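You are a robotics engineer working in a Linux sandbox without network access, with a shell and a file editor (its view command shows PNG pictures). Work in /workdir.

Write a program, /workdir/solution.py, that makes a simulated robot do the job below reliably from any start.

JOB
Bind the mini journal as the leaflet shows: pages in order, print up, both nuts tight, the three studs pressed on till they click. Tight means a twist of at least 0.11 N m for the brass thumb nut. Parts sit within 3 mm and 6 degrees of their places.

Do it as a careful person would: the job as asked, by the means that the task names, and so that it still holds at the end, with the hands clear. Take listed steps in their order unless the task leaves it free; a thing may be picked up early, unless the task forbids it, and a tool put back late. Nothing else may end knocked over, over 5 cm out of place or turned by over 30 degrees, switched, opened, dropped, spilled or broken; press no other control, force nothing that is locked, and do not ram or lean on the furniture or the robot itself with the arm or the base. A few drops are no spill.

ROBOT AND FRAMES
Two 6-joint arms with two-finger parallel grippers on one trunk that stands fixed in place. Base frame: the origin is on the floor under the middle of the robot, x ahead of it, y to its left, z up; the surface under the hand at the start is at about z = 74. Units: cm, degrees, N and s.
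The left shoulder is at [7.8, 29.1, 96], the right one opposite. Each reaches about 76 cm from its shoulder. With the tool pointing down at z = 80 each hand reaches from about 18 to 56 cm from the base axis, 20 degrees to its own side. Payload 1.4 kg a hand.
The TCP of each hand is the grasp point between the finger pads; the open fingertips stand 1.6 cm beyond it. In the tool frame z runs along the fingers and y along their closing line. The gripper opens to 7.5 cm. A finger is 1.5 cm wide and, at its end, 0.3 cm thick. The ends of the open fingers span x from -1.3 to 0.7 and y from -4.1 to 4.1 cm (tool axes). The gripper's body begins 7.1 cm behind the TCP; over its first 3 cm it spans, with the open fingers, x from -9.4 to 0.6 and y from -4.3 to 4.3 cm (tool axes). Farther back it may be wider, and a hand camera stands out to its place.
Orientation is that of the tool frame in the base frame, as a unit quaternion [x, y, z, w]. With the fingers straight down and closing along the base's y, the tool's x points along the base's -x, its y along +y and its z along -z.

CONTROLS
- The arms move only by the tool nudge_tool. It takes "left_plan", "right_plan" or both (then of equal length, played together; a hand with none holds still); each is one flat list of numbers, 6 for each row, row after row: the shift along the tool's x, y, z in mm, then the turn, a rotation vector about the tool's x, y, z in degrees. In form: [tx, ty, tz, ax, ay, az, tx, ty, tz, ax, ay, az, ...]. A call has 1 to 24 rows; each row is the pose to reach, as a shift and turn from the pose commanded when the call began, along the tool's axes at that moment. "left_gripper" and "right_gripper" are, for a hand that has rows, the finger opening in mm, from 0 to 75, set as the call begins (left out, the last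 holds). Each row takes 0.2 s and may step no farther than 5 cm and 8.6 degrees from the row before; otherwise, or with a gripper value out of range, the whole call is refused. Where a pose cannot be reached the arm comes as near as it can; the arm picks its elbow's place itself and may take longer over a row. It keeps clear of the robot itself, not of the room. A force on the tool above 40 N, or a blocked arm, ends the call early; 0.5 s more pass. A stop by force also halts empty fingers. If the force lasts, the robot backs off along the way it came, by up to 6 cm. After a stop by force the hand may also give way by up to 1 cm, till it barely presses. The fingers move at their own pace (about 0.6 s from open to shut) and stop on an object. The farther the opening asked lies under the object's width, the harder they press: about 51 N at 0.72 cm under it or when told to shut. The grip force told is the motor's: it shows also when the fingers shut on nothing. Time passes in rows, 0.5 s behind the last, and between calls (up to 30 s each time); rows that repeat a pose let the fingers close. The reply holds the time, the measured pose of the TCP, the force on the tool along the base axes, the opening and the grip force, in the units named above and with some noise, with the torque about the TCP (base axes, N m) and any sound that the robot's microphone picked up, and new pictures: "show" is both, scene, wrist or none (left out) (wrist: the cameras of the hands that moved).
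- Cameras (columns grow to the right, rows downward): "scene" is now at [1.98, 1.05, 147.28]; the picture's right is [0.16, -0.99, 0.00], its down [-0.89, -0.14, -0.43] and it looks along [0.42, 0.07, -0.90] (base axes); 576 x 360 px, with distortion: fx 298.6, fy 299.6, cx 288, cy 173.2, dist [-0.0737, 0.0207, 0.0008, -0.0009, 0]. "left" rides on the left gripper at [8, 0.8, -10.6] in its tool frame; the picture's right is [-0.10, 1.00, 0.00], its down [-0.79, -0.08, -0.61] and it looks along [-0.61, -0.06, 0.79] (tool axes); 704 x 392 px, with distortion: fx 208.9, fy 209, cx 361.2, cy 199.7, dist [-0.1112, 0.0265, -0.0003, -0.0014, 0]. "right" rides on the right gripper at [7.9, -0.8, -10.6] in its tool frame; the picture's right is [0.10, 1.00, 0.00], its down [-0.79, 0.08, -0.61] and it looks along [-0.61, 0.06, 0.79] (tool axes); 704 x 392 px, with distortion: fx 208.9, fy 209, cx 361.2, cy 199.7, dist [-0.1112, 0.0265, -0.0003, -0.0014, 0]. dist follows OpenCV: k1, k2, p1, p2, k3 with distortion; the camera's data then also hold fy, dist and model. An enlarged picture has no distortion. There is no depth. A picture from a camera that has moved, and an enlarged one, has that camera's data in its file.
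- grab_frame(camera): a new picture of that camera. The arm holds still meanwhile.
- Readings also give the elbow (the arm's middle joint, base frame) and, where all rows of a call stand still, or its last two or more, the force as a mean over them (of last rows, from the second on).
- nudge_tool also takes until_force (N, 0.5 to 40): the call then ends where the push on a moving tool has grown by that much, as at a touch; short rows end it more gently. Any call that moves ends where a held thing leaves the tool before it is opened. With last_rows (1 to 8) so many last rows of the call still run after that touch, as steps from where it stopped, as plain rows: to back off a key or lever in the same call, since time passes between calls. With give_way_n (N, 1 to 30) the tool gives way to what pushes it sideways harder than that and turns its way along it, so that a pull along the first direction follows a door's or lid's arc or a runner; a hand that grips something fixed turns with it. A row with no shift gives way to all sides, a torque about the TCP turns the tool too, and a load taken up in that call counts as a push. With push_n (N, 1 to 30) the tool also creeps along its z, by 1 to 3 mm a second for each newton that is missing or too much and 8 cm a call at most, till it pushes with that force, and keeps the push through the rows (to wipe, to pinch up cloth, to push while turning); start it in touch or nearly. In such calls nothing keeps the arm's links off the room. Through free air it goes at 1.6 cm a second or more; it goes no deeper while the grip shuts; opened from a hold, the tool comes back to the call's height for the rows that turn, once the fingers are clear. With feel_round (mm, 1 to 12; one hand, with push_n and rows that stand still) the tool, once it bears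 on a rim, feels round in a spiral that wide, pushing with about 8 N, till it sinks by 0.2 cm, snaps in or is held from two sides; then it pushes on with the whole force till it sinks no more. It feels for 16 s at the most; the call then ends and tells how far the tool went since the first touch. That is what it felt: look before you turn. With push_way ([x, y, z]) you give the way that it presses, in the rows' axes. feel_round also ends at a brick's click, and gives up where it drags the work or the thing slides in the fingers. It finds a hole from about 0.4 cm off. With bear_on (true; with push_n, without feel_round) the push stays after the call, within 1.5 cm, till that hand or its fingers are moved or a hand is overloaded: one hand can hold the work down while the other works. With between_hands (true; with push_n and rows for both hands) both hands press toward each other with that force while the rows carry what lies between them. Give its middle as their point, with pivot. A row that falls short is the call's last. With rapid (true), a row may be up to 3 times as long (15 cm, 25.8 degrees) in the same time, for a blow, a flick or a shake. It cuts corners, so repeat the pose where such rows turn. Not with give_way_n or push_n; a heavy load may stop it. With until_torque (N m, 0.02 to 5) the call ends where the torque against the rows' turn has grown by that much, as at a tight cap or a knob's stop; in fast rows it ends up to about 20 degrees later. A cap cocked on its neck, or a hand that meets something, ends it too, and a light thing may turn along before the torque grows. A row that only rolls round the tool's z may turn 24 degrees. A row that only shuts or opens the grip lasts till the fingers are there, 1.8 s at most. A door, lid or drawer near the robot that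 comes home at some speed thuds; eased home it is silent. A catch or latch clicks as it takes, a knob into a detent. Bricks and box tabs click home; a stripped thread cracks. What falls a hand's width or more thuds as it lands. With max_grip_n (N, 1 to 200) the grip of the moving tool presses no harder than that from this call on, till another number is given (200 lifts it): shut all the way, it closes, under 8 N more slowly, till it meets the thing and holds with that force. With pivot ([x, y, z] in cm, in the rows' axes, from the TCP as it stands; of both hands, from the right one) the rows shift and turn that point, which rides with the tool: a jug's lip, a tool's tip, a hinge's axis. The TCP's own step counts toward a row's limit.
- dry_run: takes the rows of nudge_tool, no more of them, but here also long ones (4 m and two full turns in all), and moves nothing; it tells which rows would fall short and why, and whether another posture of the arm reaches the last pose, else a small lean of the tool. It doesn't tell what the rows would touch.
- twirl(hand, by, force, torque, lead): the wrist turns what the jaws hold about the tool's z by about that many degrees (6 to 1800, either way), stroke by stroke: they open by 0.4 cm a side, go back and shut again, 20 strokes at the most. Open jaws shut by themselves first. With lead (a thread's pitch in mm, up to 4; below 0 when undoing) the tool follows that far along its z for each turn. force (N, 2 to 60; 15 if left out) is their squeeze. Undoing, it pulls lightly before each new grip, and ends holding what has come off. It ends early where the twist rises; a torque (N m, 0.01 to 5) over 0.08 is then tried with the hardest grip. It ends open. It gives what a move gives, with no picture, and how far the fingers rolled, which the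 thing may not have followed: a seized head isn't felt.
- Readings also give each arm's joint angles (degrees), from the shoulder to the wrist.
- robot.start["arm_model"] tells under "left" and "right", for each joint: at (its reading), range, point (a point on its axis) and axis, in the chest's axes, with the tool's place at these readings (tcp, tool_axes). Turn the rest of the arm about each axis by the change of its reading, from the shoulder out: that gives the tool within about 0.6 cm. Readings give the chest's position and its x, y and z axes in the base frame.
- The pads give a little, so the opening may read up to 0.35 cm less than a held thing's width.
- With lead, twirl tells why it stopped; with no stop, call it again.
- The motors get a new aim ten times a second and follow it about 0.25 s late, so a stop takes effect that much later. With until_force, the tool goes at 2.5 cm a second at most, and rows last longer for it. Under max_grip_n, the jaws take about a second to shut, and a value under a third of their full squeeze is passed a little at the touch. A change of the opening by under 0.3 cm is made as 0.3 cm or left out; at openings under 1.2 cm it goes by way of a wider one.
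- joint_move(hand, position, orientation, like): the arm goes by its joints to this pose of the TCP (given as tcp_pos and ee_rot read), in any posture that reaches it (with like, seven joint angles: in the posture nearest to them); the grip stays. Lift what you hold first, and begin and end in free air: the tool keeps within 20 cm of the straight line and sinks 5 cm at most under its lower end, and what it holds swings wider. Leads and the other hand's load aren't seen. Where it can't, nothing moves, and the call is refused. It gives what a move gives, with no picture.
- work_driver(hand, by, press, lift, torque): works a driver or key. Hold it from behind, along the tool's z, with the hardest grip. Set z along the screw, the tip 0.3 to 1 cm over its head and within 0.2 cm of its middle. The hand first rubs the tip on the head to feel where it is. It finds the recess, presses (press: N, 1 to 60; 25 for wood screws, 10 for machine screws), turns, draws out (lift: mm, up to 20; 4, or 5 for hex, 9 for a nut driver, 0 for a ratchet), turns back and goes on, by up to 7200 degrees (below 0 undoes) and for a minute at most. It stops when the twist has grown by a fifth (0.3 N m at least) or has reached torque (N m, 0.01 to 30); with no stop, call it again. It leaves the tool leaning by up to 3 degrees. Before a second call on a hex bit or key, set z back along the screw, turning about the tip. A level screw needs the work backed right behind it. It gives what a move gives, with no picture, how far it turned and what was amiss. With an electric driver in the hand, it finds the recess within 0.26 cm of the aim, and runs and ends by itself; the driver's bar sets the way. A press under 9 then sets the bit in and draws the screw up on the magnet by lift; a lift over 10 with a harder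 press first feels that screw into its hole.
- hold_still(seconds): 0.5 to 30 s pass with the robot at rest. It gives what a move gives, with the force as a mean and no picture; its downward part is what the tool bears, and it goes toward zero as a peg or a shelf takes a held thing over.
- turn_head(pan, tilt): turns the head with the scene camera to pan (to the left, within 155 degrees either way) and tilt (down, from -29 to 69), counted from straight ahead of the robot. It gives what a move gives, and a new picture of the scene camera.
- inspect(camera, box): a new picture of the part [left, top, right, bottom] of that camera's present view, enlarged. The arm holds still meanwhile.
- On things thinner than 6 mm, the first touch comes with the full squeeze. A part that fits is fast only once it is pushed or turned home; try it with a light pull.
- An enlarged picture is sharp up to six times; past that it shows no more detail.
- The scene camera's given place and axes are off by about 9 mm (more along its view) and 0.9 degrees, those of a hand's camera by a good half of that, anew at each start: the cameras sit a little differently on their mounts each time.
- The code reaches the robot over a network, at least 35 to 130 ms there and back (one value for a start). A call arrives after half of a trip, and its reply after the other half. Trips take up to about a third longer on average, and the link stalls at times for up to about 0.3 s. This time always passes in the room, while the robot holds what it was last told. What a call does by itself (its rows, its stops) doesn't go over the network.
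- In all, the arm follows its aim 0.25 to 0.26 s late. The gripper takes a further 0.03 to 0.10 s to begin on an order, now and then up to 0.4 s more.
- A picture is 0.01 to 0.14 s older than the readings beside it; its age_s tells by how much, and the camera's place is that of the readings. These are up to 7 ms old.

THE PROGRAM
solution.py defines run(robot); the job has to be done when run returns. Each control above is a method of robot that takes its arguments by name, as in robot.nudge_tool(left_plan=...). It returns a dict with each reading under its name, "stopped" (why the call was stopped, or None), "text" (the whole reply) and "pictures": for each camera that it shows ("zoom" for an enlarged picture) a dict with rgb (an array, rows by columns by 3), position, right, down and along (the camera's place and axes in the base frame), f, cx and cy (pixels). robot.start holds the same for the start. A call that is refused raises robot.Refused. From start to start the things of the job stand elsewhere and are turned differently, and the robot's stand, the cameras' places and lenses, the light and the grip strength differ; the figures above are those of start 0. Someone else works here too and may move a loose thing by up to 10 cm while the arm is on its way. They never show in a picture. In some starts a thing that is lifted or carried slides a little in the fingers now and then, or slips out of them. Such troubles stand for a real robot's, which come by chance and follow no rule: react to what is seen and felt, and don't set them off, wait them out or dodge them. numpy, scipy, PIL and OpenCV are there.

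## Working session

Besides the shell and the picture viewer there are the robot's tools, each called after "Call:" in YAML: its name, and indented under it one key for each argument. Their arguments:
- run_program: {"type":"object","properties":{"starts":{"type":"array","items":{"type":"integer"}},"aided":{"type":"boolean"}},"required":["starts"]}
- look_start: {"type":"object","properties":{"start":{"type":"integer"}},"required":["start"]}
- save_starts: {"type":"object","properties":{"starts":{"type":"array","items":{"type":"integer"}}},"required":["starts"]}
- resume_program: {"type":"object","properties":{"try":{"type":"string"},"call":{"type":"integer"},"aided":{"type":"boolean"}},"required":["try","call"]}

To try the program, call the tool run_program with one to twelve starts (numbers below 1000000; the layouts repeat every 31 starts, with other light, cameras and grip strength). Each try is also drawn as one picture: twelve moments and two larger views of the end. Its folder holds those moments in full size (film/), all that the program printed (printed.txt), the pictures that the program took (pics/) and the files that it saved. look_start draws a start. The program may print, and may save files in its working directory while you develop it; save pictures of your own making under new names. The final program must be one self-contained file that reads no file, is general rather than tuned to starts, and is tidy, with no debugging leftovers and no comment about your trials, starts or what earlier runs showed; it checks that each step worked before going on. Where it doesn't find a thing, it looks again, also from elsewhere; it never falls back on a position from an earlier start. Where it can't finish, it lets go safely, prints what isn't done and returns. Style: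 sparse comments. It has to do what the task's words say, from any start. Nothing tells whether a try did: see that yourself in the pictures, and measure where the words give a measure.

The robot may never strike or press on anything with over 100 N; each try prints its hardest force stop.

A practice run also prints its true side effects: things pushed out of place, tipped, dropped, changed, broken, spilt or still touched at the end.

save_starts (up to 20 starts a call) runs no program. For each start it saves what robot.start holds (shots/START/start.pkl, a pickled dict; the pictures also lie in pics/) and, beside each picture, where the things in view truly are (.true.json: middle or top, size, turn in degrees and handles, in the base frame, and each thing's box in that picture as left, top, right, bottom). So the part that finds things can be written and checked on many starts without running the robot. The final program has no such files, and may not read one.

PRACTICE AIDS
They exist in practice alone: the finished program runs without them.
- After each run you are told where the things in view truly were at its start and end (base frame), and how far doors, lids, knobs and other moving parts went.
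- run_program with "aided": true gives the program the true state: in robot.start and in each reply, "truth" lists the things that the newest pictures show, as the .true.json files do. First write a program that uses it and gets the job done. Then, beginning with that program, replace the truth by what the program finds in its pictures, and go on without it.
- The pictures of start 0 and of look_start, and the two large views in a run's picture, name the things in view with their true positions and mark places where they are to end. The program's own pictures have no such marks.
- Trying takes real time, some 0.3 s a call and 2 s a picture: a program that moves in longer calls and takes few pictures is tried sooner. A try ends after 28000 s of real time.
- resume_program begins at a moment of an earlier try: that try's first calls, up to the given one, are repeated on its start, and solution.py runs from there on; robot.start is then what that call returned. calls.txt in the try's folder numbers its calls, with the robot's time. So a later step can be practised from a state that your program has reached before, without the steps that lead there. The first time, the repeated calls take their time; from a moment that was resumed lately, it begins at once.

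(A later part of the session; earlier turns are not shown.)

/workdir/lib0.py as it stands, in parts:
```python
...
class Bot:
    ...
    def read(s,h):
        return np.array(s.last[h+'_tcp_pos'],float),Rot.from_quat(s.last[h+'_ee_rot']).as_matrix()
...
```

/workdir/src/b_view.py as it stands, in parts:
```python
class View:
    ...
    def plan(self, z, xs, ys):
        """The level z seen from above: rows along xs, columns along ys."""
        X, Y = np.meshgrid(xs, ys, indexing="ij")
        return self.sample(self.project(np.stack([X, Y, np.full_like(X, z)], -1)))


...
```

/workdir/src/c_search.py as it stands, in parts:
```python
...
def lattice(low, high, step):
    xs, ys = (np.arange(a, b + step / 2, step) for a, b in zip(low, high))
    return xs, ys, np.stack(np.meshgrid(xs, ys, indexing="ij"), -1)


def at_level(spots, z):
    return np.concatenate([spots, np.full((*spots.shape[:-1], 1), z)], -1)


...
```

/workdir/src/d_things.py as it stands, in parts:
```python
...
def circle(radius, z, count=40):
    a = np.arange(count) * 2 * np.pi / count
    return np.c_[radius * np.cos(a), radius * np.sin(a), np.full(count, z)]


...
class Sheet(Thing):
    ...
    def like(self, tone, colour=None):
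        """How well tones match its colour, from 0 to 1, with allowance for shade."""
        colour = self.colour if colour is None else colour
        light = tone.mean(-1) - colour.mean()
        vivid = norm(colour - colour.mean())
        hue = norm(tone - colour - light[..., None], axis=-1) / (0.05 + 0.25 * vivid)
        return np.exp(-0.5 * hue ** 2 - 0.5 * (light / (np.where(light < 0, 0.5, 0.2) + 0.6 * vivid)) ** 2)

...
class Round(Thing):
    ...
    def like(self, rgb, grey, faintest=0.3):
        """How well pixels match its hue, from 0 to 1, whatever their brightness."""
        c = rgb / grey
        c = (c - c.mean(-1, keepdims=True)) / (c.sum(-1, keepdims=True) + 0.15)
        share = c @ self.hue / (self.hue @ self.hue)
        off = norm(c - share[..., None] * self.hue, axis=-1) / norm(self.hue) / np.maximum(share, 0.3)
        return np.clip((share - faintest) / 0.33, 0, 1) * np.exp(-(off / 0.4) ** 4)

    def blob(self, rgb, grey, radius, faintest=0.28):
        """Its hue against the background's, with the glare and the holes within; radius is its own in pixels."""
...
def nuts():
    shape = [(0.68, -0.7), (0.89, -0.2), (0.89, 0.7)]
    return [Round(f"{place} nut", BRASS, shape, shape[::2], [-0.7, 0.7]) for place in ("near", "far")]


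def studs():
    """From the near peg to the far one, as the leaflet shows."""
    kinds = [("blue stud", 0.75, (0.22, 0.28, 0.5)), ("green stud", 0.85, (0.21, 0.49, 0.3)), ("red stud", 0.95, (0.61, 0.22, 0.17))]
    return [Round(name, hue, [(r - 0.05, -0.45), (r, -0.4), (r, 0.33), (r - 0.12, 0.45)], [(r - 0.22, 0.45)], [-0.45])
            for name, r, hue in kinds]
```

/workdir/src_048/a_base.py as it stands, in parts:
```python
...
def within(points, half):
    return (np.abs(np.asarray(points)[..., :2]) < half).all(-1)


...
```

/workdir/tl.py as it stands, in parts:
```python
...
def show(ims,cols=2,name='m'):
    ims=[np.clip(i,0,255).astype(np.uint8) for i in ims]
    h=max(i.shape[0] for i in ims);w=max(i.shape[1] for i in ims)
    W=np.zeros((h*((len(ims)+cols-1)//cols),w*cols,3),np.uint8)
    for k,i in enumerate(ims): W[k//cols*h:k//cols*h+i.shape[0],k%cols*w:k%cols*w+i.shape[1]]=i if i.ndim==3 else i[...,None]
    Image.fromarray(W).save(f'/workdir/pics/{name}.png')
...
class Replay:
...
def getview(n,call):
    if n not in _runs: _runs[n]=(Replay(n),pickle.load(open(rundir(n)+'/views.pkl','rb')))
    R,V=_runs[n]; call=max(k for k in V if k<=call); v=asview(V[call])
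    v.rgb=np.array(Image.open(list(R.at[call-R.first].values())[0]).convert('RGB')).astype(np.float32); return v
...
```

```bash
cd /workdir; cat src/j_parts.py; cat build.sh x4.py tl.py
```

```text
LEANS = [*range(-35, 50, 5), 47, 49, 51]
LEVEL, BANKED = [(lean, 0) for lean in LEANS], [*itertools.product(range(43, 62, 3), (15, -15, 25, -25, 35, -35))]
STEP, TIGHT = 7.5, 0.2
Grip = collections.namedtuple("Grip", "cost hand lean yaw bank goal width extra")


def size_up(bench, part):
    """Sees how the part lies. Unless that was clear and still holds, the view from before counts too."""
    before, part.T = part.T, None
    views = bench.see(part, before)
    if part.view is not None and part.certain:
        with contextlib.suppress(Trouble):
            part.T = part.find(views, before, [0.2, 0.2, 0.02, 0.3, 0.3, 0.3])
            say("   still", gap(part.T, before)[:3], part.sure, bench.support)  #D
            return
    elif part.view is not None:
        views.insert(0, part.view)
    known, part.view = part.view is not None, None
    try:
        part.T, part.view = part.size_up(views, before[:3, 3], bench.others(part)), views[-1]
    except Trouble:
        part.refuted += () if known else (before[:3, 3],)
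        raise
    say("   lies", part.T[:3, 3], "tilt", tilt(part.T), heading(part.T[:3, 2]), [round(float(f[0]), 2) for f in part.fits[:3]], part.fits[0][1], part.certain, bench.support, bench.robot.truth(part.name.replace(" stud", " cover").replace("near ", "").replace("far ", "")))  #D


def lookout(hand, place, others):
    """The steepest pose that the reach allows for a look at place."""
    for back, lean, swing in itertools.product((0, 3, -3, 6, 9), sorted(range(-35, 50, 5), key=abs), (0, 40, -40, 80, -80)):
        goal = frame(place) @ pinch(lean, hand.bearing(place) + swing, 7, -back)
        if 25 < hand.elbow(goal) < 143 and hand.sees(goal, place) and past_journal(carry(goal, hand.mount[:3, 3]), place):
            if headroom(carry(goal, np.vstack([hand.body, finger_points(5)])), others, margin=1.3) > 0:
                return goal


def overlook(bench, part):
    place = part.T[:3, 3]
    for hand in sorted(bench.hands, key=lambda hand: hand is not bench.nearest_hand(place)):
        goal = lookout(hand, place, bench.others(part))
        if goal is not None:
            bench.use(hand)
            bench.cross(goal, opening=5)
            return size_up(bench, part)
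    part.refuted, part.T = (*part.refuted, place), None
    raise Trouble(f"the {part.name} is out of reach")


def pinches(part, others, stances):
    """The ways to pinch the part that leave the gripper room, without a hand yet: across it or, on its side, by its ends."""
    ends = np.vstack([circle(r * part.radius, 0, 12) for r in (0.45, 0.7)])
    if abs(part.T[2, 2]) > 0.95:
        kinds, lows = [(yaw, 0, part.width, part.waist, 1) for yaw in range(0, 360, 10)], (-0.25, 0, 0.25)
    else:
        axis, lows = heading(part.T[:3, 2]), (-0.25, -0.5, 0, 0.25)
        kinds = [(axis + yaw + skew, skew, part.width, part.waist, 1) for yaw in (0, 180) for skew in (0, 8, -8)]
        kinds += [(axis + yaw + skew, skew, part.height, ends, 2.5) for yaw in (90, 270) for skew in (0, 10, -10) if abs(part.T[2, 2]) < 0.25]
    options = list(itertools.product(lows, (0, 0.3, -0.3, 0.55, -0.55, -0.8, -1.1, -1.4)))
    for (yaw, skew, width, contact, worth), (lean, bank) in itertools.product(kinds, stances):
        if bank and abs((yaw + 180) % 360 - 180) > 60:
            continue
        goals = np.array([frame(part.T[:3, 3]) @ pinch(lean, yaw, *option, bank) for option in options])
        held = np.minimum([worth * on_pads(carry(inv(goal) @ part.T, contact)) for goal in goals], 1)
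        goals, held, grips = goals[held > 0.1], held[held > 0.1], []
        for extra in (1.6, 1.0) if len(goals) else ():
            points = np.vstack([carry(goal, finger_points(width - 0.2, width + extra)) for goal in goals])
            tight, easy = ((points[:, 2] - surface(points, others, margin=m)).reshape(len(goals), -1).min(1) for m in (0.03, 0.3))
            costs = 2 * (1 - held) + 0.3 / held + (1.6 - extra) + 1.5 * (easy < 0.12) + (tight < 0.12) + (width < part.width)
            costs += abs(skew) / 5 + abs(bank) / 15
            grips += [Grip(cost, None, lean, yaw, bank, goal, width, extra) for cost, goal, room in zip(costs, goals, tight) if room > 0.02]
        yield sorted(grips, key=lambda grip: grip.cost)


def part_grips(bench, part, stances):
    """For each hand, lean and yaw the best pinch within reach."""
    others, place, found = bench.others(part), part.T[:3, 3], []
    for grips, hand in itertools.product(pinches(part, others, stances), bench.hands):
        for grip in grips[:12]:
            swing, trunk = apart(grip.yaw, hand.bearing(place)), hand.trunk_room(inv(hand.world) @ grip.goal)
            if swing > 140 or trunk < 0.7 or not hand.sees(raised(grip.goal, 2.5), place):
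                continue
            body = carry(grip.goal, hand.body)
            if headroom(body, others, margin=0.4) < 0.1:
                continue
            bend = hand.elbow(grip.goal)
            if bend > 8 and hand.elbow(raised(grip.goal, 2.5)):
                failed = sum(old.hand is hand and abs(old.lean - grip.lean) < 11 and apart(old.yaw, grip.yaw) < 25 for old in part.failed)
                cramped = 2 * (headroom(body, others, margin=1.1) < 0.4) + max(2.5 - trunk, 0)
                cramped += 8 * (not past_journal(carry(grip.goal, hand.mount[:3, 3]), place))
                found.append(grip._replace(cost=grip.cost + 0.5 * easing(bend) + swing / 200 + cramped + 1.5 * failed, hand=hand))
            break
    return found


def seat_ways(bench, part, seat):
    """For each hand and lean that can bring the part to its seat: the cost, the yaw and how far the fingers may open."""
    others, ways = bench.others(part), {}
    for hand, lean, swing in itertools.product(bench.hands, range(0, 45, 5), (0, 15, -15, 30, -30, 50, -50, 70, -70)):
        yaw = hand.bearing(seat[:3, 3]) + swing
        goal = seat @ pinch(lean, yaw, -0.25)
        bend = hand.elbow(goal)
        for extra in (1.3, 1.0, 0.7) if bend > 25 else ():
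            cost = lean / 10 + easing(bend) + 2 * (1.3 - extra) + abs(swing) / 200
            if cost < ways.get((hand, lean), [np.inf])[0] and headroom(carry(goal, finger_points(part.width + extra)), others) > 0:
                ways[hand, lean] = cost, yaw, extra
    return ways


def landing(bench, hand, lean, lead, bank=0.0):
    """A tool pose with that lean over free mat: for lead to go on from, or else where hand has every lean at its command."""
    others = bench.others(bench.load)
    spots = [np.array([x, y, MAT_Z + 0.6]) for x in (-12.6, -10, -7.5, -2, 2) for y in np.arange(-35, 36, 3.5)]
    spots = [p for p in spots if headroom(p + np.vstack([circle(r, 0, 16) for r in (0.8, 1.6, 2.2)]), others) > 0.5]
    reach = lambda hand, p: abs(norm(hand.shoulder[:2] - p[:2]) - 35)
    for p in sorted(spots, key=lambda p: reach(hand, p) + reach(lead or hand, p))[:25]:
        for swing in (0, 30, -30, 60, -60, 90, -90):
            goals = [frame(p) @ pinch(a, hand.bearing(p) + swing, -0.4 + abs(b) / 40, 0, b) for a, b in [(lean, bank)] + [(-35, 0), (45, 0)] * (lead is None)]
            if all(hand.elbow(T) > 30 and hand.elbow(raised(T, 4)) > 20 and headroom(carry(T, hand.body), others, margin=1.5) > 0.35
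                   and headroom(carry(T, finger_points(3.6)), others, margin=0.5) > 0 for T in goals):
                if lead is None or lead.elbow(frame(p) @ pinch(25, lead.bearing(p), 0)) > 45:
                    return goals[0]


def part_route(bench, part, seats):
    """A grip, and the pose at which to set the part down again if it can't go straight to its seat.

    Setting it down with another lean than it was taken with tips it over; it then settles on an end or on its side.
    """
    (lead, _), (onward, _, _) = min(seats.items(), key=lambda way: way[1][0])
    routes, stops, grips = [], {}, part_grips(bench, part, LEVEL)
    if min((grip.cost for grip in grips), default=np.inf) > 4:
        grips += part_grips(bench, part, BANKED)
    for grip in grips:
        if tilt(part.T) < 10 and not grip.bank and (grip.hand, grip.lean) in seats and abs(lowest(grip.goal) - part.T[2, 3] + 0.15) < 0.2:
            routes.append((grip.cost + seats[grip.hand, grip.lean][0] - onward - 2, grip, None, 0))
        for lean in LEANS:
            tipped = tilt(pinch(lean, grip.yaw, 0, 0, grip.bank / 2) @ inv(grip.goal) @ part.T)
            for left, rest, slack in ((0, 0, 22 + 25 * (1.4 - part.height)), (1, 90, 12), (2, 180, 15)):
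                if abs(tipped - rest) <= slack:
                    routes.append((grip.cost + 6 * left + 2 * abs(tipped - rest) / slack + (abs(grip.lean) + abs(lean)) / 60, grip, lean, left))
    for total, grip, lean, left in sorted(routes, key=lambda route: route[0]):
        key = grip.hand, lean, None if left else lead, grip.bank / 2
        if lean is not None and key not in stops:
            stops[key] = landing(bench, *key)
        if lean is None or stops[key] is not None:
            say("==", part.name, total, grip.hand.side, "lean", grip.lean, "yaw", grip.yaw, "cost", grip.cost, "then", lean, left, None if lean is None else stops[key][:2, 3], grip.width, grip.extra, "bank", grip.bank)  #D
            return grip, stops.get(key)
    raise Trouble(f"there is no way to take the {part.name}")


def take_part(bench, part, grip):
    """Pinches the part, unless it doesn't lie as planned."""
    hand, planned = bench.hand, part.T
    about, part.failed = frame(-planned[:3, 3]) @ grip.goal, (*part.failed, grip)
    bench.cross(raised(grip.goal, 2.5), opening=grip.width + grip.extra)
    hand.sync()
    size_up(bench, part)
    if norm(part.T[:3, 3] - planned[:3, 3]) > 0.6 or part.T[:3, 2] @ planned[:3, 2] < 0.94:
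        return False
    hand.go(raised(frame(part.T[:3, 3]) @ about, 0.1), pace=1.2)
    T, part.view = part.T, None
    with contextlib.suppress(Trouble):
        views = bench.see(part, T)
        sag = 0.02 + 0.3 / (2 + bench.support)
        T = part.find(views, T, [0.15, 0.15, sag, 0.3, 0.3, 0.3], [0.5, 0.5, sag, 1, 1, 1], hidden=0.2)
    say("   between", gap(T, part.T)[:3], part.sure, bench.support)  #D
    part.T, goal = frame(T[:3, 3], turn([0, 0, grip.yaw])) if tilt(T) < 10 else T, frame(T[:3, 3]) @ about
    hand.settle(goal, np.diag(1 / np.array([0.17, 0.17, 0.1, 2, 2, 4])), 8)
    say("   settled", gap(goal, hand.pose), hand.q[2])  #D
    if norm(gap(goal, hand.pose)[:3]) > 0.35:
        raise Trouble(f"the fingers can't get at the {part.name}")
    bench.grasp(part, grip.width, 45)
    bench.watch([0.15, 0.15, 0.03, 1, 1, 1], [0.4, 0.4, 0.05 + abs(grip.bank) / 200, *[3 + abs(grip.bank) / 3] * 3])
    part.failed = ()
    return True


def fetch_part(bench, part, seat):
    """One move toward having the part upright in the hand. Once it is, gives its pose at seat and the fingers' room there."""
    if part.view is None:
        overlook(bench, part)
    seats = seat_ways(bench, part, seat)
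    if not seats:
        raise Trouble(f"the place of the {part.name} is out of reach")
    grip, stop = part_route(bench, part, seats)
    bench.use(grip.hand)
    if take_part(bench, part, grip):
        if stop is None:
            _, yaw, extra = seats[grip.hand, grip.lean]
            return seat @ frame([0, 0, 0], turn([0, 0, yaw])), extra
        bench.set_down(stop)
    return None, None


def thread_part(bench, part, pin, top, seat, depth):
    """Lowers the held part onto the pin whose tip is at height top, till it is that deep on it. Gives its seat as found."""
    hand, bottom = bench.hand, -part.height / 2 * UP
    bench.cross(raised(seat, top + 1.9 + part.height / 2 - seat[2, 3]) @ inv(bench.hold))
    bench.watch()
    expected = frame([*seat[:2, 3], top - pin.height / 2])
    found = pin.find([hand.picture(expected[:3, 3], 120)], expected, *([s, s, 0.01, 0.1, 0.1, 0.1] for s in (0.12, 0.3)))
    say("   pin", found[:3, 3], gap(found, expected)[:2], pin.sure)  #D
    seat = frame([*found[:2, 3], seat[2, 3]], seat[:3, :3])
    entry, aside = raised(seat, top + part.height / 2 - seat[2, 3]), np.zeros(3)
    for dither in DITHER:
        bench.line_up(frame(aside + dither) @ entry, bottom, [0.06, 0.06, 0.2], 0.35)
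        hand.lower((hand.pose @ bench.hold)[2, 3] - entry[2, 3] + depth + 0.25)
        T = bench.watch()
        off = carry(T, bottom) - carry(entry, bottom)
        say("   dip", off, tilt(T), hand.reply[hand.side + "_contact_force"])  #D
        if off[2] < -depth and norm(off[:2]) < 0.25 and tilt(T) < 8:
            return seat
        aside = np.clip(aside - 0.4 * off, -ASIDE, ASIDE)
        hand.go(raised(hand.pose, 0.5 - off[2]), pace=0.7)
    raise Trouble(f"the {part.name} doesn't go onto the {pin.name}")


def sits_on(bench, part, seat, play):
    """The part's height over its seat, seen upright on its pin there."""
    part.T = None
    T = part.find(bench.see(part, seat), raised(seat, play), [0.06, 0.06, play + 0.05, 1, 1, 0.1], [0.15, 0.15, 0.5, 8, 8, 0.1])
    say("   sits", gap(T, seat), part.sure, bench.support)  #D
    if norm(T[:2, 3] - seat[:2, 3]) > 0.3 or tilt(T) > 10 or T[2, 3] > seat[2, 3] + 0.85:
        part.T = T
        raise Trouble(f"the {part.name} doesn't sit on its pin")
    part.T = seat
    return T[2, 3] - seat[2, 3]


def stroke_plan(bench, seat):
    """The hand, and its poses about the nut's middle along the best clockwise stroke."""
    plans = []
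    for hand, lean in itertools.product(bench.hands, (14, 20, 26, 32, 38)):
        yaws = hand.bearing(seat[:3, 3]) + STEP * np.arange(10, -11, -1)
        grips = [pinch(lean, yaw, -0.2, 0.3 * np.sin(np.radians(lean))) for yaw in yaws]
        bends = np.array([hand.elbow(frame(seat[:3, 3]) @ grip) for grip in grips])
        for least in (30, 45, 60):
            for fit, run in itertools.groupby(range(len(grips)), key=lambda i: bends[i] > least):
                run = list(run)
                if fit and len(run) > 5:
                    plans.append((lean / 12 + easing(least) + 30 / len(run), hand, [grips[i] for i in run]))
    if not plans:
        raise Trouble("the nut is out of reach")
    return min(plans, key=lambda plan: plan[0])[1:]


def twist(hand):
    """The clockwise torque that the hand bears about its fingertips."""
    force, moment = (np.array(hand.reply[hand.side + key]) for key in ("_contact_force", "_moment"))
    return moment[2] + np.cross(hand.pose[:3, 3] - carry(hand.pose, [0, 0, TIP]), force)[2] / 100


def is_tight(twists):
    return min(twists[-2:]) > TIGHT / 2 and np.mean(twists[-2:]) > TIGHT


def stroke(hand, poses, twists):
    """Turns the held nut through the poses; from where it resists, in short steps. Adds the readings to twists."""
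    if twists[-1] < TIGHT / 2:
        try:
            hand.go(*poses, slack=0.5, learn=False, until_torque=0.15)
            return twists.append(twist(hand))
        except Trouble:
            if "torque" not in str(hand.reply["stopped"]):
                raise
        poses = poses[np.argmin([norm(gap(T, hand.pose)[3:]) for T in poses]) + 1:]
        say("   snug", len(poses), twist(hand))  #D
    for first in range(0, len(poses), 2):
        hand.go(*poses[first:first + 2], slack=0.5, learn=False)
        twists.append(twist(hand))
        say("      twist", twists[-1], hand.width, hand.reply[hand.side + "_finger_force"], [t[1] for t in hand.robot.truth("nut") or []])  #D
        if is_tight(twists):
            break


def tighten(bench, nut, seat):
    """Turns the nut down stroke by stroke, till the twist is well above what is asked for."""
    hand, grips = stroke_plan(bench, seat)
    bench.use(hand)
    at, twists = frame(seat[:3, 3] + 0.5 * UP), [0.0]
    say("== strokes", hand.side, 180 - tilt(grips[0]), STEP * (len(grips) - 1))  #D
    bench.cross(raised(at @ grips[0], 2), opening=nut.width + 1.3)
    hand.sync()
    sits_on(bench, nut, seat, 0.3)
    hand.go(at @ grips[0], pace=0.8)
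    for count in range(int(9 * 360 / STEP / (len(grips) - 1))):
        if count % 4 == 0:
            at[2, 3] = seat[2, 3] + np.clip(sits_on(bench, nut, seat, 0.3) - 0.05, 0, 0.5)
        hand.settle(at @ grips[0], np.diag(1 / np.array([0.18, 0.18, 0.2, 2, 2, 5])), 5)
        if not -0.6 < hand.grip(0, 200) - nut.width < 0.35:
            raise Trouble(f"the fingers missed the {nut.name}")
        start = inv(at @ grips[0]) @ hand.pose
        stroke(hand, [raised(at, -0.25) @ grip @ start for grip in grips[1:]], twists)
        say("   stroke", count, twists[-1], hand.q[2], bench.robot.truth("nut"))  #D
        hand.grip(nut.width + 1.3)
        if is_tight(twists):
            hand.go(raised(hand.pose, 3), slack=9)
            hand.sync()
            return sits_on(bench, nut, seat, 0) < 0.3
        hand.go(*[raised(at, 0.1) @ grip for grip in grips[-2::-1]], slack=0.5, learn=False)
    raise Trouble(f"the {nut.name} doesn't get tight")


def on_pin(part, seat):
    return part.T is not None and norm(part.T[:3, 3] - seat[:3, 3]) < 0.8 and tilt(part.T) < 10


def pinned(part, seat):
    """The seat, put right by where the part was found on it."""
    return frame([*part.T[:2, 3], seat[2, 3]]) if norm(part.T[:2, 3] - seat[:2, 3]) < 0.25 else seat


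def screw_nut(bench, nut):
    """One move toward screwing the nut on. Tells whether it is now tight."""
    x = (-POST_X, POST_X)[bench.nuts.index(nut)]
    seat = frame(carry(bench.board, [x, POST_Y, bench.level(len(bench.sheets)) + nut.height / 2]))
    if on_pin(nut, seat):
        return tighten(bench, nut, pinned(nut, seat))
    seat, extra = fetch_part(bench, nut, seat)
    if seat is not None:
        bench.let_go(thread_part(bench, nut, POST, POST_Z, seat, 0.25), extra)
    return False


def press_home(hand, point):
    """Presses down at point, harder and harder till something snaps, and eases off again."""
    q, snaps = hand.q, hand.snaps
    for force in range(8, 33, 4):
        reply = hand.bear(q, point, [force - 2, force, force, force])
        say("   press", force, reply[hand.side + "_contact_force"], hand.pose[:3, 3], reply.get("heard"), reply["stopped"])  #D
        if reply["stopped"] or hand.snaps > snaps:
            break
    hand.bear(q, point, [0.6 * force, 0.3 * force, 0, 0])


def press_stud(bench, stud):
    """One move toward pressing the stud on. Tells whether it has now clicked home."""
    top = bench.level(len(bench.sheets) - 1)
    seat = frame(carry(bench.board, [POST_X * (bench.studs.index(stud) - 1), PEG_Y, top + stud.height / 2]))
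    snaps = sum(hand.snaps for hand in bench.hands)
    if on_pin(stud, seat):
        seat = pinned(stud, seat)
        bench.closed_tips(carry(seat, stud.height / 2 * UP))
        bench.hand.lower(0.9)
        press_home(bench.hand, seat[:3, 3])
        bench.hand.go(raised(bench.hand.pose, 4), slack=9)
        bench.hand.grip(5)
    else:
        seat, extra = fetch_part(bench, stud, seat)
        if seat is None:
            return False
        seat = thread_part(bench, stud, PEG, top + PEG.height, seat, 0.1)
        if sum(hand.snaps for hand in bench.hands) == snaps:
            press_home(bench.hand, seat[:3, 3])
        bench.let_go(seat, extra)
    stud.clicked |= sum(hand.snaps for hand in bench.hands) > snaps
    return sits_on(bench, stud, seat, 0) < 0.15 and stud.clicked
#!/bin/bash
# build.sh [exp.py [RUNNO CALL]]; lines ending in #D are dropped from the final build
cd /workdir
if [ -n "$1" ]; then cat src/[a-y]_*.py $1 dbg.py > solution.py; else cat src/[a-z]_*.py | grep -v '#D$' > solution.py; fi
if [ -n "$2" ]; then echo "RESUME = ($3, '$(base64 -w0 runs/$2/ck_$3.bin)')" >> solution.py; fi
python3 -m py_compile solution.py


LIMIT = 1500


def main(robot):
    bench = Bench(robot)
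    try:
        bench.prepare()
        say("world", bench.hands[0].world[:2, 3], *[(t.name, None if t.T is None else t.T[:2, 3].round(1).tolist()) for t in bench.things[11:]])
        work(bench)
    except (Trouble, robot.Refused) as trouble:
        bench.trouble = trouble
    wind_up(bench)


def again(robot, bench):
    work(bench)
    wind_up(bench)
import glob,json,pickle,time,sys
from PIL import Image
for f in sorted(glob.glob('/workdir/src/[a-y]_*.py')): exec(compile(open(f).read(),f,'exec'))
np.set_printoptions(linewidth=200,suppress=True,precision=2)
def loadpic(f):
    p=json.load(open(f+'.json')); p['rgb']=np.array(Image.open(f+'.png').convert('RGB')); return p
def rundir(n):
    if n=='last': return sorted(glob.glob('/workdir/runs/*'))[-1]
    a=str(n).split('_')
    return glob.glob(f'/workdir/runs/{int(a[0]):03d}_'+('start'+a[1] if len(a)>1 else '*'))[0]
def show(ims,cols=2,name='m'):
    ims=[np.clip(i,0,255).astype(np.uint8) for i in ims]
    h=max(i.shape[0] for i in ims);w=max(i.shape[1] for i in ims)
    W=np.zeros((h*((len(ims)+cols-1)//cols),w*cols,3),np.uint8)
    for k,i in enumerate(ims): W[k//cols*h:k//cols*h+i.shape[0],k%cols*w:k%cols*w+i.shape[1]]=i if i.ndim==3 else i[...,None]
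    Image.fromarray(W).save(f'/workdir/pics/{name}.png')
class Done(BaseException): pass
class Replay:
    class Refused(Exception): pass
    def __init__(self,n,stop=None):
        d=rundir(n); self.d=d; self.log=pickle.load(open(d+'/log.pkl','rb')); self.i=0; self.stop=stop
        self.files=sorted(glob.glob(d+'/pics/*.png'),key=lambda f:(int(f.split('/')[-1].split('_')[0]),f))
        self.at={}; k=0
        for i,(name,_,r) in enumerate(self.log):
            n=len(r.get('pictures',{})); self.at[i]={f.split('_')[-1][:-4]:f for f in self.files[k:k+n]}; k+=n
        self.start=self.reply(0)
        import re; m=re.search(r'^RESUME = \((\d+)',open(d+'/solution.py').read(),re.M); self.first=int(m.group(1)) if m else 0
    def reply(self,i):
        r=dict(self.log[i][2])
        if 'pictures' in r: r['pictures']={c:dict(p,rgb=np.array(Image.open(self.at[i][c]).convert('RGB'))) for c,p in r['pictures'].items()}
        return r
    def say(self,*a): print(f'[{self.i}]',*[round(float(x),2) if isinstance(x,(float,np.floating)) else x for x in a])
    def truth(self,name):
        for _,_,r in self.log[self.i::-1]:
            t=r.get('truth'); t=t['things'] if isinstance(t,dict) else t or []
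            t=[x for x in t if name in x['name']]
            if t: return [(x['centre'],x['yaw'],x['tilt']) for x in t]
    def __getattr__(self,name):
        def call(**k):
            self.i+=1
            if self.i>=len(self.log) or (self.stop and self.i>self.stop): raise Done('end')
            if self.log[self.i][0]!=name: raise Done(f'diverged at {self.i}: {name} vs {self.log[self.i][0]}')
            return self.reply(self.i)
        return call
def draw_sheet(v,s,T,im=None):
    im=np.ascontiguousarray(v.rgb.copy()) if im is None else im
    m,w,g=s.debug
    for p,a,b in zip(m,w,g):
        if a>0 and v.inside(p): cv2.circle(im,(int(p[0]*16),int(p[1]*16)),20,(0,255,0) if b else (255,0,255),-1,cv2.LINE_AA,4)
    return im
SLOT={'red':(-7.5,23),'yellow':(7.5,-14),'blue':(7.5,32),'brown':(-7.5,-23),'pink':(7.5,14),'green':(-7.5,32),'orange':(-7.5,-14),'purple':(7.5,23),'teal':(-7.5,14),'cover':(7.5,-23),'spine':(7.5,-31.5)}
exec(compile(open('/workdir/dbg.py').read(),'dbg.py','exec'))
def ck(n,call,robot=None): return thaw(open(rundir(n)+f'/ck_{call}.bin','rb').read(),robot)
def asview(d):
    v=View.__new__(View); v.__dict__.update(d); return v
def crop(v,T,r,size=300,draw=None):
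    c=v.project(T[:3,3]); R=r*v.f[0]/norm(T[:3,3]-v.T[:3,3]); s=size/2/R
    M=np.array([[s,0,size/2-s*c[0]],[0,s,size/2-s*c[1]]]); im=cv2.warpAffine(v.rgb,M,(size,size),flags=cv2.INTER_CUBIC)
    for pts,col in draw or []:
        for p in pts@M[:,:2].T+M[:,2]:
            if np.abs(p).max()<2000: cv2.circle(im,(int(p[0]*16),int(p[1]*16)),14,col,-1,cv2.LINE_AA,4)
    return im
def draw_round(v,r,T,size=300,zoom=1.7):
    f=r.marks(v,T,0.08)
    return crop(v,T,zoom*max(r.radius,r.height/2),size,[(v.project(carry(T,a[0])),(0,255,255)) for a in f]+[(a[2][a[3]>0],(255,0,255)) for a in f])
def rerun(n,stop=None,hook=None,quiet=True):
    """Replays a run's own experiment with the present sources; returns (robot, locals of interest)."""
    global say,mark
    R=Replay(n,stop and stop-Replay(n).first); src=open(R.d+'/solution.py').read()
    i=src.index('\ndef main(robot)') if '\ndef main(robot)' in src else src.index('\ndef again(robot'); j=src.index('import base64')
    exec(compile(src[i:j],'exp','exec'),globals())
    say=(lambda *a:None) if quiet else R.say; mark=lambda o:None
    old=Bench.__init__
    def init(self,r): old(self,r); R.bench=self
    Bench.__init__=init
    try:
        if R.first:
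            import re,base64
            st=thaw(base64.b64decode(re.search(r"^RESUME = \(\d+, '(.*)'\)",src,re.M).group(1)),R); R.bench=st; again(R,st)
        else: main(R)
    except Done as e: print('replay:',e)
    except Trouble as e: print('replay trouble:',e)
    Bench.__init__=old; say=R.say
    return R
def draw_marks(v,thing,T,span=4):
    im=np.ascontiguousarray(v.rgb.copy()); p,_,e,out,found,w=thing.marks(v,T,span,True)
    for a in v.project(carry(T,p)):
        if v.inside(a): cv2.circle(im,(int(a[0]*16),int(a[1]*16)),12,(0,255,255),-1,cv2.LINE_AA,4)
    for a in found[w>0]:
        if v.inside(a): cv2.circle(im,(int(a[0]*16),int(a[1]*16)),12,(255,0,255),-1,cv2.LINE_AA,4)
    return im
_runs={}
def getview(n,call):
    if n not in _runs: _runs[n]=(Replay(n),pickle.load(open(rundir(n)+'/views.pkl','rb')))
    R,V=_runs[n]; call=max(k for k in V if k<=call); v=asview(V[call])
    v.rgb=np.array(Image.open(list(R.at[call-R.first].values())[0]).convert('RGB')).astype(np.float32); return v
def scatter(x,y,bad,title,size=380):
    im=np.full((size,size,3),255,np.uint8); lo=np.array([x.min(),y.min()]); sc=(size-30)/np.array([np.ptp(x),np.ptp(y)])
    for ax,v in enumerate((x,y)):
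        st=5 if np.ptp(v)<50 else 20
        for t in np.arange(np.ceil(v.min()/st)*st,v.max(),st):
            k=int((t-lo[ax])*sc[ax])+20
            if ax==0: cv2.line(im,(k,0),(k,size),(220,220,220)); cv2.putText(im,f'{t:.0f}',(k-8,size-4),0,.35,(0,0,0))
            else: cv2.line(im,(0,size-k),(size,size-k),(220,220,220)); cv2.putText(im,f'{t:.0f}',(0,size-k),0,.35,(0,0,0))
    for a,b,c in zip(x,y,bad): cv2.circle(im,(int((a-lo[0])*sc[0])+20,size-20-int((b-lo[1])*sc[1])),1+int(c),(255,0,0) if c else (0,160,0),-1)
    cv2.putText(im,title,(size//2,12),0,.45,(0,0,255)); return im
```

```bash
cd /workdir; sleep 45; cat t84.out; ps aux | grep t84 | head -3
```

```text
48_157 red stud 0.47 [-5.55 -1.79 80.41] [[3.9, -0.7, 80.7]] 0.7
48_157 far nut 0.99 [ 19.37 -23.67  74.7 ] [[19.2, -23.6, 74.7], [-3.5, 1.9, 80.8]] 0.6
48_162 near nut 0.76 [ 3.5  -2.68 80.66] [[16.7, 0.8, 74.7], [4.7, 0.9, 80.7]] 0.6
48_176 near nut 0.61 [ 3.5   2.28 80.66] [[-13.6, -8.7, 75.6], [-2.6, 2.0, 80.9]] 0.6
48_183 far nut 0.72 [ 4.08  2.12 80.66] [[-3.5, 1.9, 80.8], [3.7, 1.9, 81.3]] 0.6
48_174 far nut 0.74 [ 9.03 -0.24 75.6 ] [[9.8, -4.3, 75.6], [-3.5, 1.9, 80.8]] 0.6
agent    12703  0.0  0.0   4320  2680 ?        S    14:16   0:00 grep t84
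```

```bash
cd /workdir; grep -n -E "^\[?(99[0-9]|100[0-9])\]?" runs/048_start157/dbg.txt | head -12; python3 - <<'E'
exec(open('tl.py').read())
for run,c in [('48_157',1004),('48_162',385),('48_176',473),('48_183',502),('48_174',588)]:
    R=Replay(run); print(run,[(k,R.log[k][0],R.log[k][1].get('camera')) for k in range(c-4,c+2)])
E
```

```text
507:[990 1619]    between [-0.07 -0.01 -0.01] 0.71 12
508:[990 1619]    settled [-0.02 -0.06  0.08 -0.15 -0.48  0.22] 50.5
509:[993 1621]    watch [16.9   6.34 74.5 ] slip [ 0.23  0.06  0.01 -0.03 -0.76  0.03] 0.68 12
510:[994 1624] SABOTAGE at red stud [ 3.6  -1.15 83.69]
511:[995 1625] TROUBLE let go
512:[1004 1636]    spot far nut 0.32 [ 6.93  3.33 75.6 ]
513:[1004 1636]    spot red stud 0.29 [ 7.85 -0.08 75.35]
514:[1006 1645]    sweep 13 -5 0.08 [ 20.16 -45.82  74.45]
515:[1008 1648]    sweep 13 5 0.02 [10.05 11.03 75.35]
48_157 [(1000, 'nudge_tool', None), (1001, 'turn_head', None), (1002, 'inspect', 'scene'), (1003, 'inspect', 'scene'), (1004, 'inspect', 'scene'), (1005, 'nudge_tool', None)]
48_162 [(381, 'nudge_tool', None), (382, 'turn_head', None), (383, 'inspect', 'scene'), (384, 'inspect', 'scene'), (385, 'inspect', 'scene'), (386, 'nudge_tool', None)]
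48_176 [(469, 'nudge_tool', None), (470, 'turn_head', None), (471, 'inspect', 'scene'), (472, 'inspect', 'scene'), (473, 'inspect', 'scene'), (474, 'nudge_tool', None)]
48_183 [(498, 'nudge_tool', None), (499, 'turn_head', None), (500, 'inspect', 'scene'), (501, 'inspect', 'scene'), (502, 'inspect', 'scene'), (503, 'nudge_tool', None)]
48_174 [(584, 'nudge_tool', None), (585, 'turn_head', None), (586, 'inspect', 'scene'), (587, 'inspect', 'scene'), (588, 'inspect', 'scene'), (589, 'nudge_tool', None)]
```

```bash
cd /workdir; cat > t85.py <<'E'
exec(open('tl.py').read())
ims=[]
for run,c in [('48_157',1004),('48_162',385),('48_176',473),('48_183',502),('48_174',588)]:
    v=getview(run,c-2); print(run,v.T[:3,3],v.support)
    xs,ys,_=lattice([-12,-9],[12,9],0.06); p=v.plan(80.66,xs,ys)
    for x,y in ((-3.6,1.9),(3.6,1.9),(0,-1),(3.6,-1),(-3.6,-1)): cv2.circle(p,(int((y+9)/.06),int((x+12)/.06)),2,(0,255,255),-1)
    ims.append(p)
show(ims,5)
E
python3 t85.py
```

```text
48_157 [-40.96  -8.1  147.15] 262
48_162 [-43.89 -14.35 148.22] 250
48_176 [-45.9  -12.93 147.73] 261
48_183 [-35.95  -7.17 147.82] 266
48_174 [-39.81   8.35 147.  ] 248
```

View /workdir/pics/m.png

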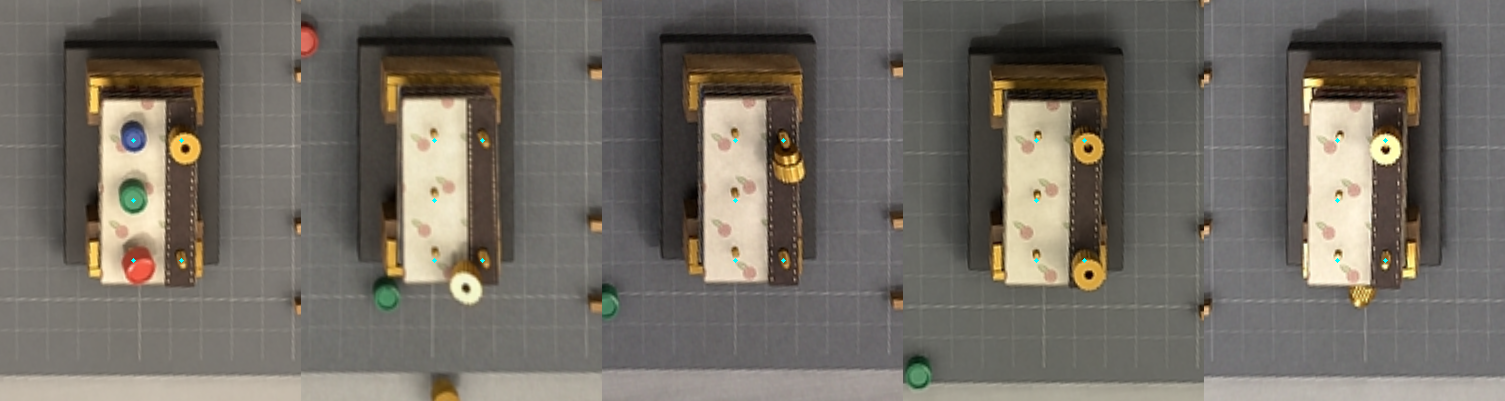

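```bash
cd /workdir; for d in runs/04[0-8]_*; do echo -n "$(basename $d): "; grep -E "TROUBLE|SABOTAGE" $d/dbg.txt | sed -e 's/^\[\([0-9]*\) [0-9]*\]/\1/' | cut -c1-60 | head -7 | tr '\n' ';'; echo; done
```

```text
040_start14: 161 TROUBLE the left hand was stopped: stopped in row 20 (le;187 TROUBLE there is no way to take the green page;189 TROUBLE there is no way to take the green page;191 TROUBLE there is no way to take the green page;193 TROUBLE there is no way to take the green page;195 TROUBLE there is no way to take the green page;197 TROUBLE there is no way to take the green page;
040_start3: 317 TROUBLE the fingers missed the spine strip;328 TROUBLE the fingers missed the spine strip;340 TROUBLE the fingers missed the spine strip;350 TROUBLE the fingers missed the spine strip;361 TROUBLE the fingers missed the spine strip;371 TROUBLE the fingers missed the spine strip;381 TROUBLE the fingers missed the spine strip;
040_start6: 387 TROUBLE the fingers missed the spine strip;398 TROUBLE the left hand was stopped: stopped in row 5 (lef;414 TROUBLE there is no way to take the spine strip;417 TROUBLE there is no way to take the spine strip;420 TROUBLE there is no way to take the spine strip;423 TROUBLE there is no way to take the spine strip;426 TROUBLE there is no way to take the spine strip;
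040_start7: 311 TROUBLE the left hand was stopped: stopped in row 14 (le;334 TROUBLE there is no way to take the cover;337 TROUBLE there is no way to take the cover;340 TROUBLE there is no way to take the cover;343 TROUBLE there is no way to take the cover;346 TROUBLE there is no way to take the cover;348 TROUBLE there is no way to take the cover;
041_start3: 
042_start3: 
043_start14: 32 TROUBLE the left hand was stopped: stopped in row 5 (left;553 TROUBLE the left hand was stopped: stopped in row 22 (le;573 TROUBLE the left hand was stopped: stopped in row 20 (le;585 TROUBLE the left hand was stopped: stopped in row 20 (le;597 TROUBLE the left hand was stopped: stopped in row 23 (le;610 TROUBLE the left hand was stopped: stopped in row 22 (le;622 TROUBLE the left hand was stopped: stopped in row 22 (le;
043_start3: 563 TROUBLE the left hand was stopped: stopped in row 24 (le;576 TROUBLE the left hand was stopped: stopped in row 22 (le;589 TROUBLE the left hand was stopped: stopped in row 19 (le;601 TROUBLE the left hand was stopped: stopped in row 18 (le;614 TROUBLE the left hand was stopped: stopped in row 19 (le;627 TROUBLE the left hand was stopped: stopped in row 19 (le;640 TROUBLE the left hand was stopped: stopped in row 19 (le;
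043_start6: 90 TROUBLE the right hand was stopped: stopped in row 7 (rig;636 TROUBLE the left hand was stopped: stopped in row 23 (le;691 TROUBLE the left hand was stopped: stopped in row 24 (le;703 TROUBLE the left hand was stopped: stopped in row 20 (le;715 TROUBLE the left hand was stopped: stopped in row 24 (le;741 TROUBLE the left hand was stopped: stopped in row 24 (le;765 TROUBLE the left hand was stopped: stopped in row 19 (le;
043_start7: 78 TROUBLE the left hand was stopped: stopped in row 21 (lef;266 TROUBLE the left hand was stopped: stopped in row 12 (le;326 TROUBLE the purple page doesn't go onto the posts;404 TROUBLE the purple page doesn't go onto the posts;470 TROUBLE the purple page doesn't go onto the posts;565 TROUBLE the purple page doesn't go onto the posts;642 TROUBLE the teal page isn't where it was expected;
044_start0: 136 TROUBLE the left hand was stopped: stopped in row 13 (le;
044_start10: 75 TROUBLE the left hand was stopped: stopped in row 24 (lef;336 TROUBLE the right hand was stopped: stopped in row 22 (r;648 TROUBLE the blue stud isn't where it was expected;804 TROUBLE the fingers missed the red stud;
044_start25: 306 TROUBLE the left hand was stopped: stopped in row 14 (le;394 TROUBLE the near nut is out of reach;539 TROUBLE the far nut is out of reach;551 TROUBLE the far nut is out of reach;573 TROUBLE there is no way to take the far nut;576 TROUBLE there is no way to take the far nut;579 TROUBLE there is no way to take the far nut;
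044_start4: 558 TROUBLE the blue stud isn't where it was expected;
044_start6: 
044_start8: 410 TROUBLE the spine strip doesn't go onto the posts;470 TROUBLE the spine strip doesn't go onto the posts;532 TROUBLE the spine strip doesn't go onto the posts;570 TROUBLE the near nut is out of reach;699 TROUBLE the far nut is out of reach;709 TROUBLE the far nut is out of reach;736 TROUBLE the far nut isn't where it was expected;
045_start37: 
045_start39: 
045_start44: 532 TROUBLE the right hand was stopped: out of reach;539 TROUBLE the blue stud isn't where it was expected;632 TROUBLE the red stud isn't where it was expected;
045_start48: 31 TROUBLE the left hand was stopped: stopped in row 11 (lef;
045_start56: 863 TROUBLE the red stud doesn't go onto the peg;
045_start61: 278 TROUBLE the orange page doesn't go onto the posts;365 TROUBLE the orange page doesn't go onto the posts;
046_start125: 680 TROUBLE the fingers can't get at the green stud;705 TROUBLE the fingers can't get at the green stud;767 TROUBLE the green stud isn't where it was expected;
046_start127: 
046_start129: 468 TROUBLE the post isn't where it was expected;604 TROUBLE the blue stud is out of reach;629 TROUBLE the blue stud is out of reach;653 TROUBLE the blue stud is nowhere to be seen;661 TROUBLE the blue stud is out of reach;686 TROUBLE the blue stud is out of reach;709 TROUBLE the blue stud is nowhere to be seen;
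046_start133: 244 TROUBLE the right hand was stopped: stopped in row 10 (r;714 TROUBLE the left hand was stopped: out of reach;
046_start136: 
046_start142: 
046_start147: 
046_start151: 621 TROUBLE the blue stud is out of reach;646 TROUBLE the blue stud is out of reach;670 TROUBLE the blue stud is nowhere to be seen;678 TROUBLE the blue stud is out of reach;703 TROUBLE the blue stud is out of reach;727 TROUBLE the blue stud is nowhere to be seen;735 TROUBLE the blue stud is out of reach;
047_start129: 
048_start157: 184 SABOTAGE at purple page [-3.91 15.48 79.33];185 TROUBLE let go;202 TROUBLE the left hand was stopped: stopped in row 5 (lef;507 TROUBLE the near nut doesn't go onto the post;642 TROUBLE the far nut isn't where it was expected;654 TROUBLE the far nut isn't where it was expected;669 TROUBLE the far nut isn't where it was expected;
048_start162: 132 SABOTAGE at green page [-2.38 -1.61 83.16];133 TROUBLE let go;272 TROUBLE the fingers missed the cover;352 TROUBLE the near nut isn't where it was expected;375 SABOTAGE at near nut [ 4.8   0.82 84.06];376 TROUBLE let go;388 TROUBLE the near nut isn't where it was expected;
048_start166: 168 TROUBLE the left hand was stopped: stopped in row 19 (le;205 TROUBLE the left hand was stopped: stopped in row 6 (lef;249 TROUBLE the left hand was stopped: stopped in row 10 (le;299 SABOTAGE at cover [  7.69 -23.2   79.31];300 TROUBLE let go;
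048_start169: 76 TROUBLE the left hand was stopped: stopped in row 16 (lef;127 TROUBLE the left hand was stopped: stopped in row 8 (lef;167 TROUBLE the left hand was stopped: stopped in row 17 (le;202 TROUBLE the left hand was stopped: stopped in row 12 (le;258 TROUBLE the left hand was stopped: stopped in row 24 (le;357 SABOTAGE at teal page [-6.83 -1.32 83.05];358 TROUBLE let go;
048_start170: 296 SABOTAGE at spine strip [  2.04 -24.21  79.19];297 TROUBLE let go;783 SABOTAGE at red stud [ 9.7   1.67 83.62];784 TROUBLE let go;
048_start171: 228 TROUBLE the right hand was stopped: stopped in row 14 (r;247 TROUBLE the right hand was stopped: stopped in row 8 (ri;715 TROUBLE the green stud isn't where it was expected;799 SABOTAGE at red stud [-14.76 -10.37  79.3 ];800 TROUBLE let go;
048_start174: 138 TROUBLE the left hand was stopped: stopped in row 11 (le;229 TROUBLE the right hand was stopped: stopped in row 15 (r;274 SABOTAGE at green page [-13.54  -1.25  82.97];275 TROUBLE let go;578 SABOTAGE at far nut [ 5.77  0.22 84.13];579 TROUBLE let go;598 TROUBLE the far nut isn't where it was expected;
048_start176: 37 SABOTAGE at red page [-11.29  13.86  79.39];38 TROUBLE let go;54 TROUBLE the fingers missed the red page;64 TROUBLE the fingers missed the red page;74 TROUBLE the fingers missed the red page;84 TROUBLE the fingers missed the red page;139 SABOTAGE at yellow page [-11.46  -1.27  82.79];
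048_start179: 
048_start181: 181 TROUBLE the left hand was stopped: stopped in row 6 (lef;
048_start182: 91 SABOTAGE at brown page [-11.39  -1.57  82.94];92 TROUBLE let go;203 SABOTAGE at purple page [ 0.19 -0.21 82.85];204 TROUBLE let go;268 SABOTAGE at cover [-13.56  -9.44  79.3 ];269 TROUBLE let go;385 TROUBLE the fingers can't get at the near nut;
048_start183: 104 TROUBLE the left hand was stopped: stopped in row 18 (le;247 SABOTAGE at teal page [-2.27 -1.33 83.  ];248 TROUBLE let go;284 SABOTAGE at cover [-13.29  -8.99  80.93];285 TROUBLE let go;492 SABOTAGE at far nut [ 3.75  2.11 83.61];493 TROUBLE let go;
```

```bash
cd /workdir; cat > t86.py <<'E'
exec(open('tl.py').read())
ims=[]
N,S=nuts(),studs()
for run,c,t in [('48_157',1004,S[2]),('48_162',385,N[0]),('48_176',473,N[0]),('48_183',502,N[0]),('48_174',588,N[0])]:
    v=getview(run,c-2)
    xs,ys,spots=lattice([-8,-6],[8,6],0.15); level=79.96+0.6*t.height; p=v.plan(level,xs,ys)
    b=t.blob(p,v.grey,t.radius/0.15,0.18)
    l=t.like(p,v.grey,0.3)
    eye=v.T[:3,3]; pts=at_level(spots,level); m=within(eye+(pts-eye)*(79.96-eye[2])/(level-eye[2]),[5.6,2.85])
    ims.append(np.vstack([cv2.resize(i.astype(np.float32),None,fx=3,fy=3,interpolation=0) for i in (p*(0.5+0.5*m[...,None]),np.dstack([b*255]*3),np.dstack([l*255]*3))]))
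show(ims,5)
E
python3 t86.py
```

```text
(no output)
```

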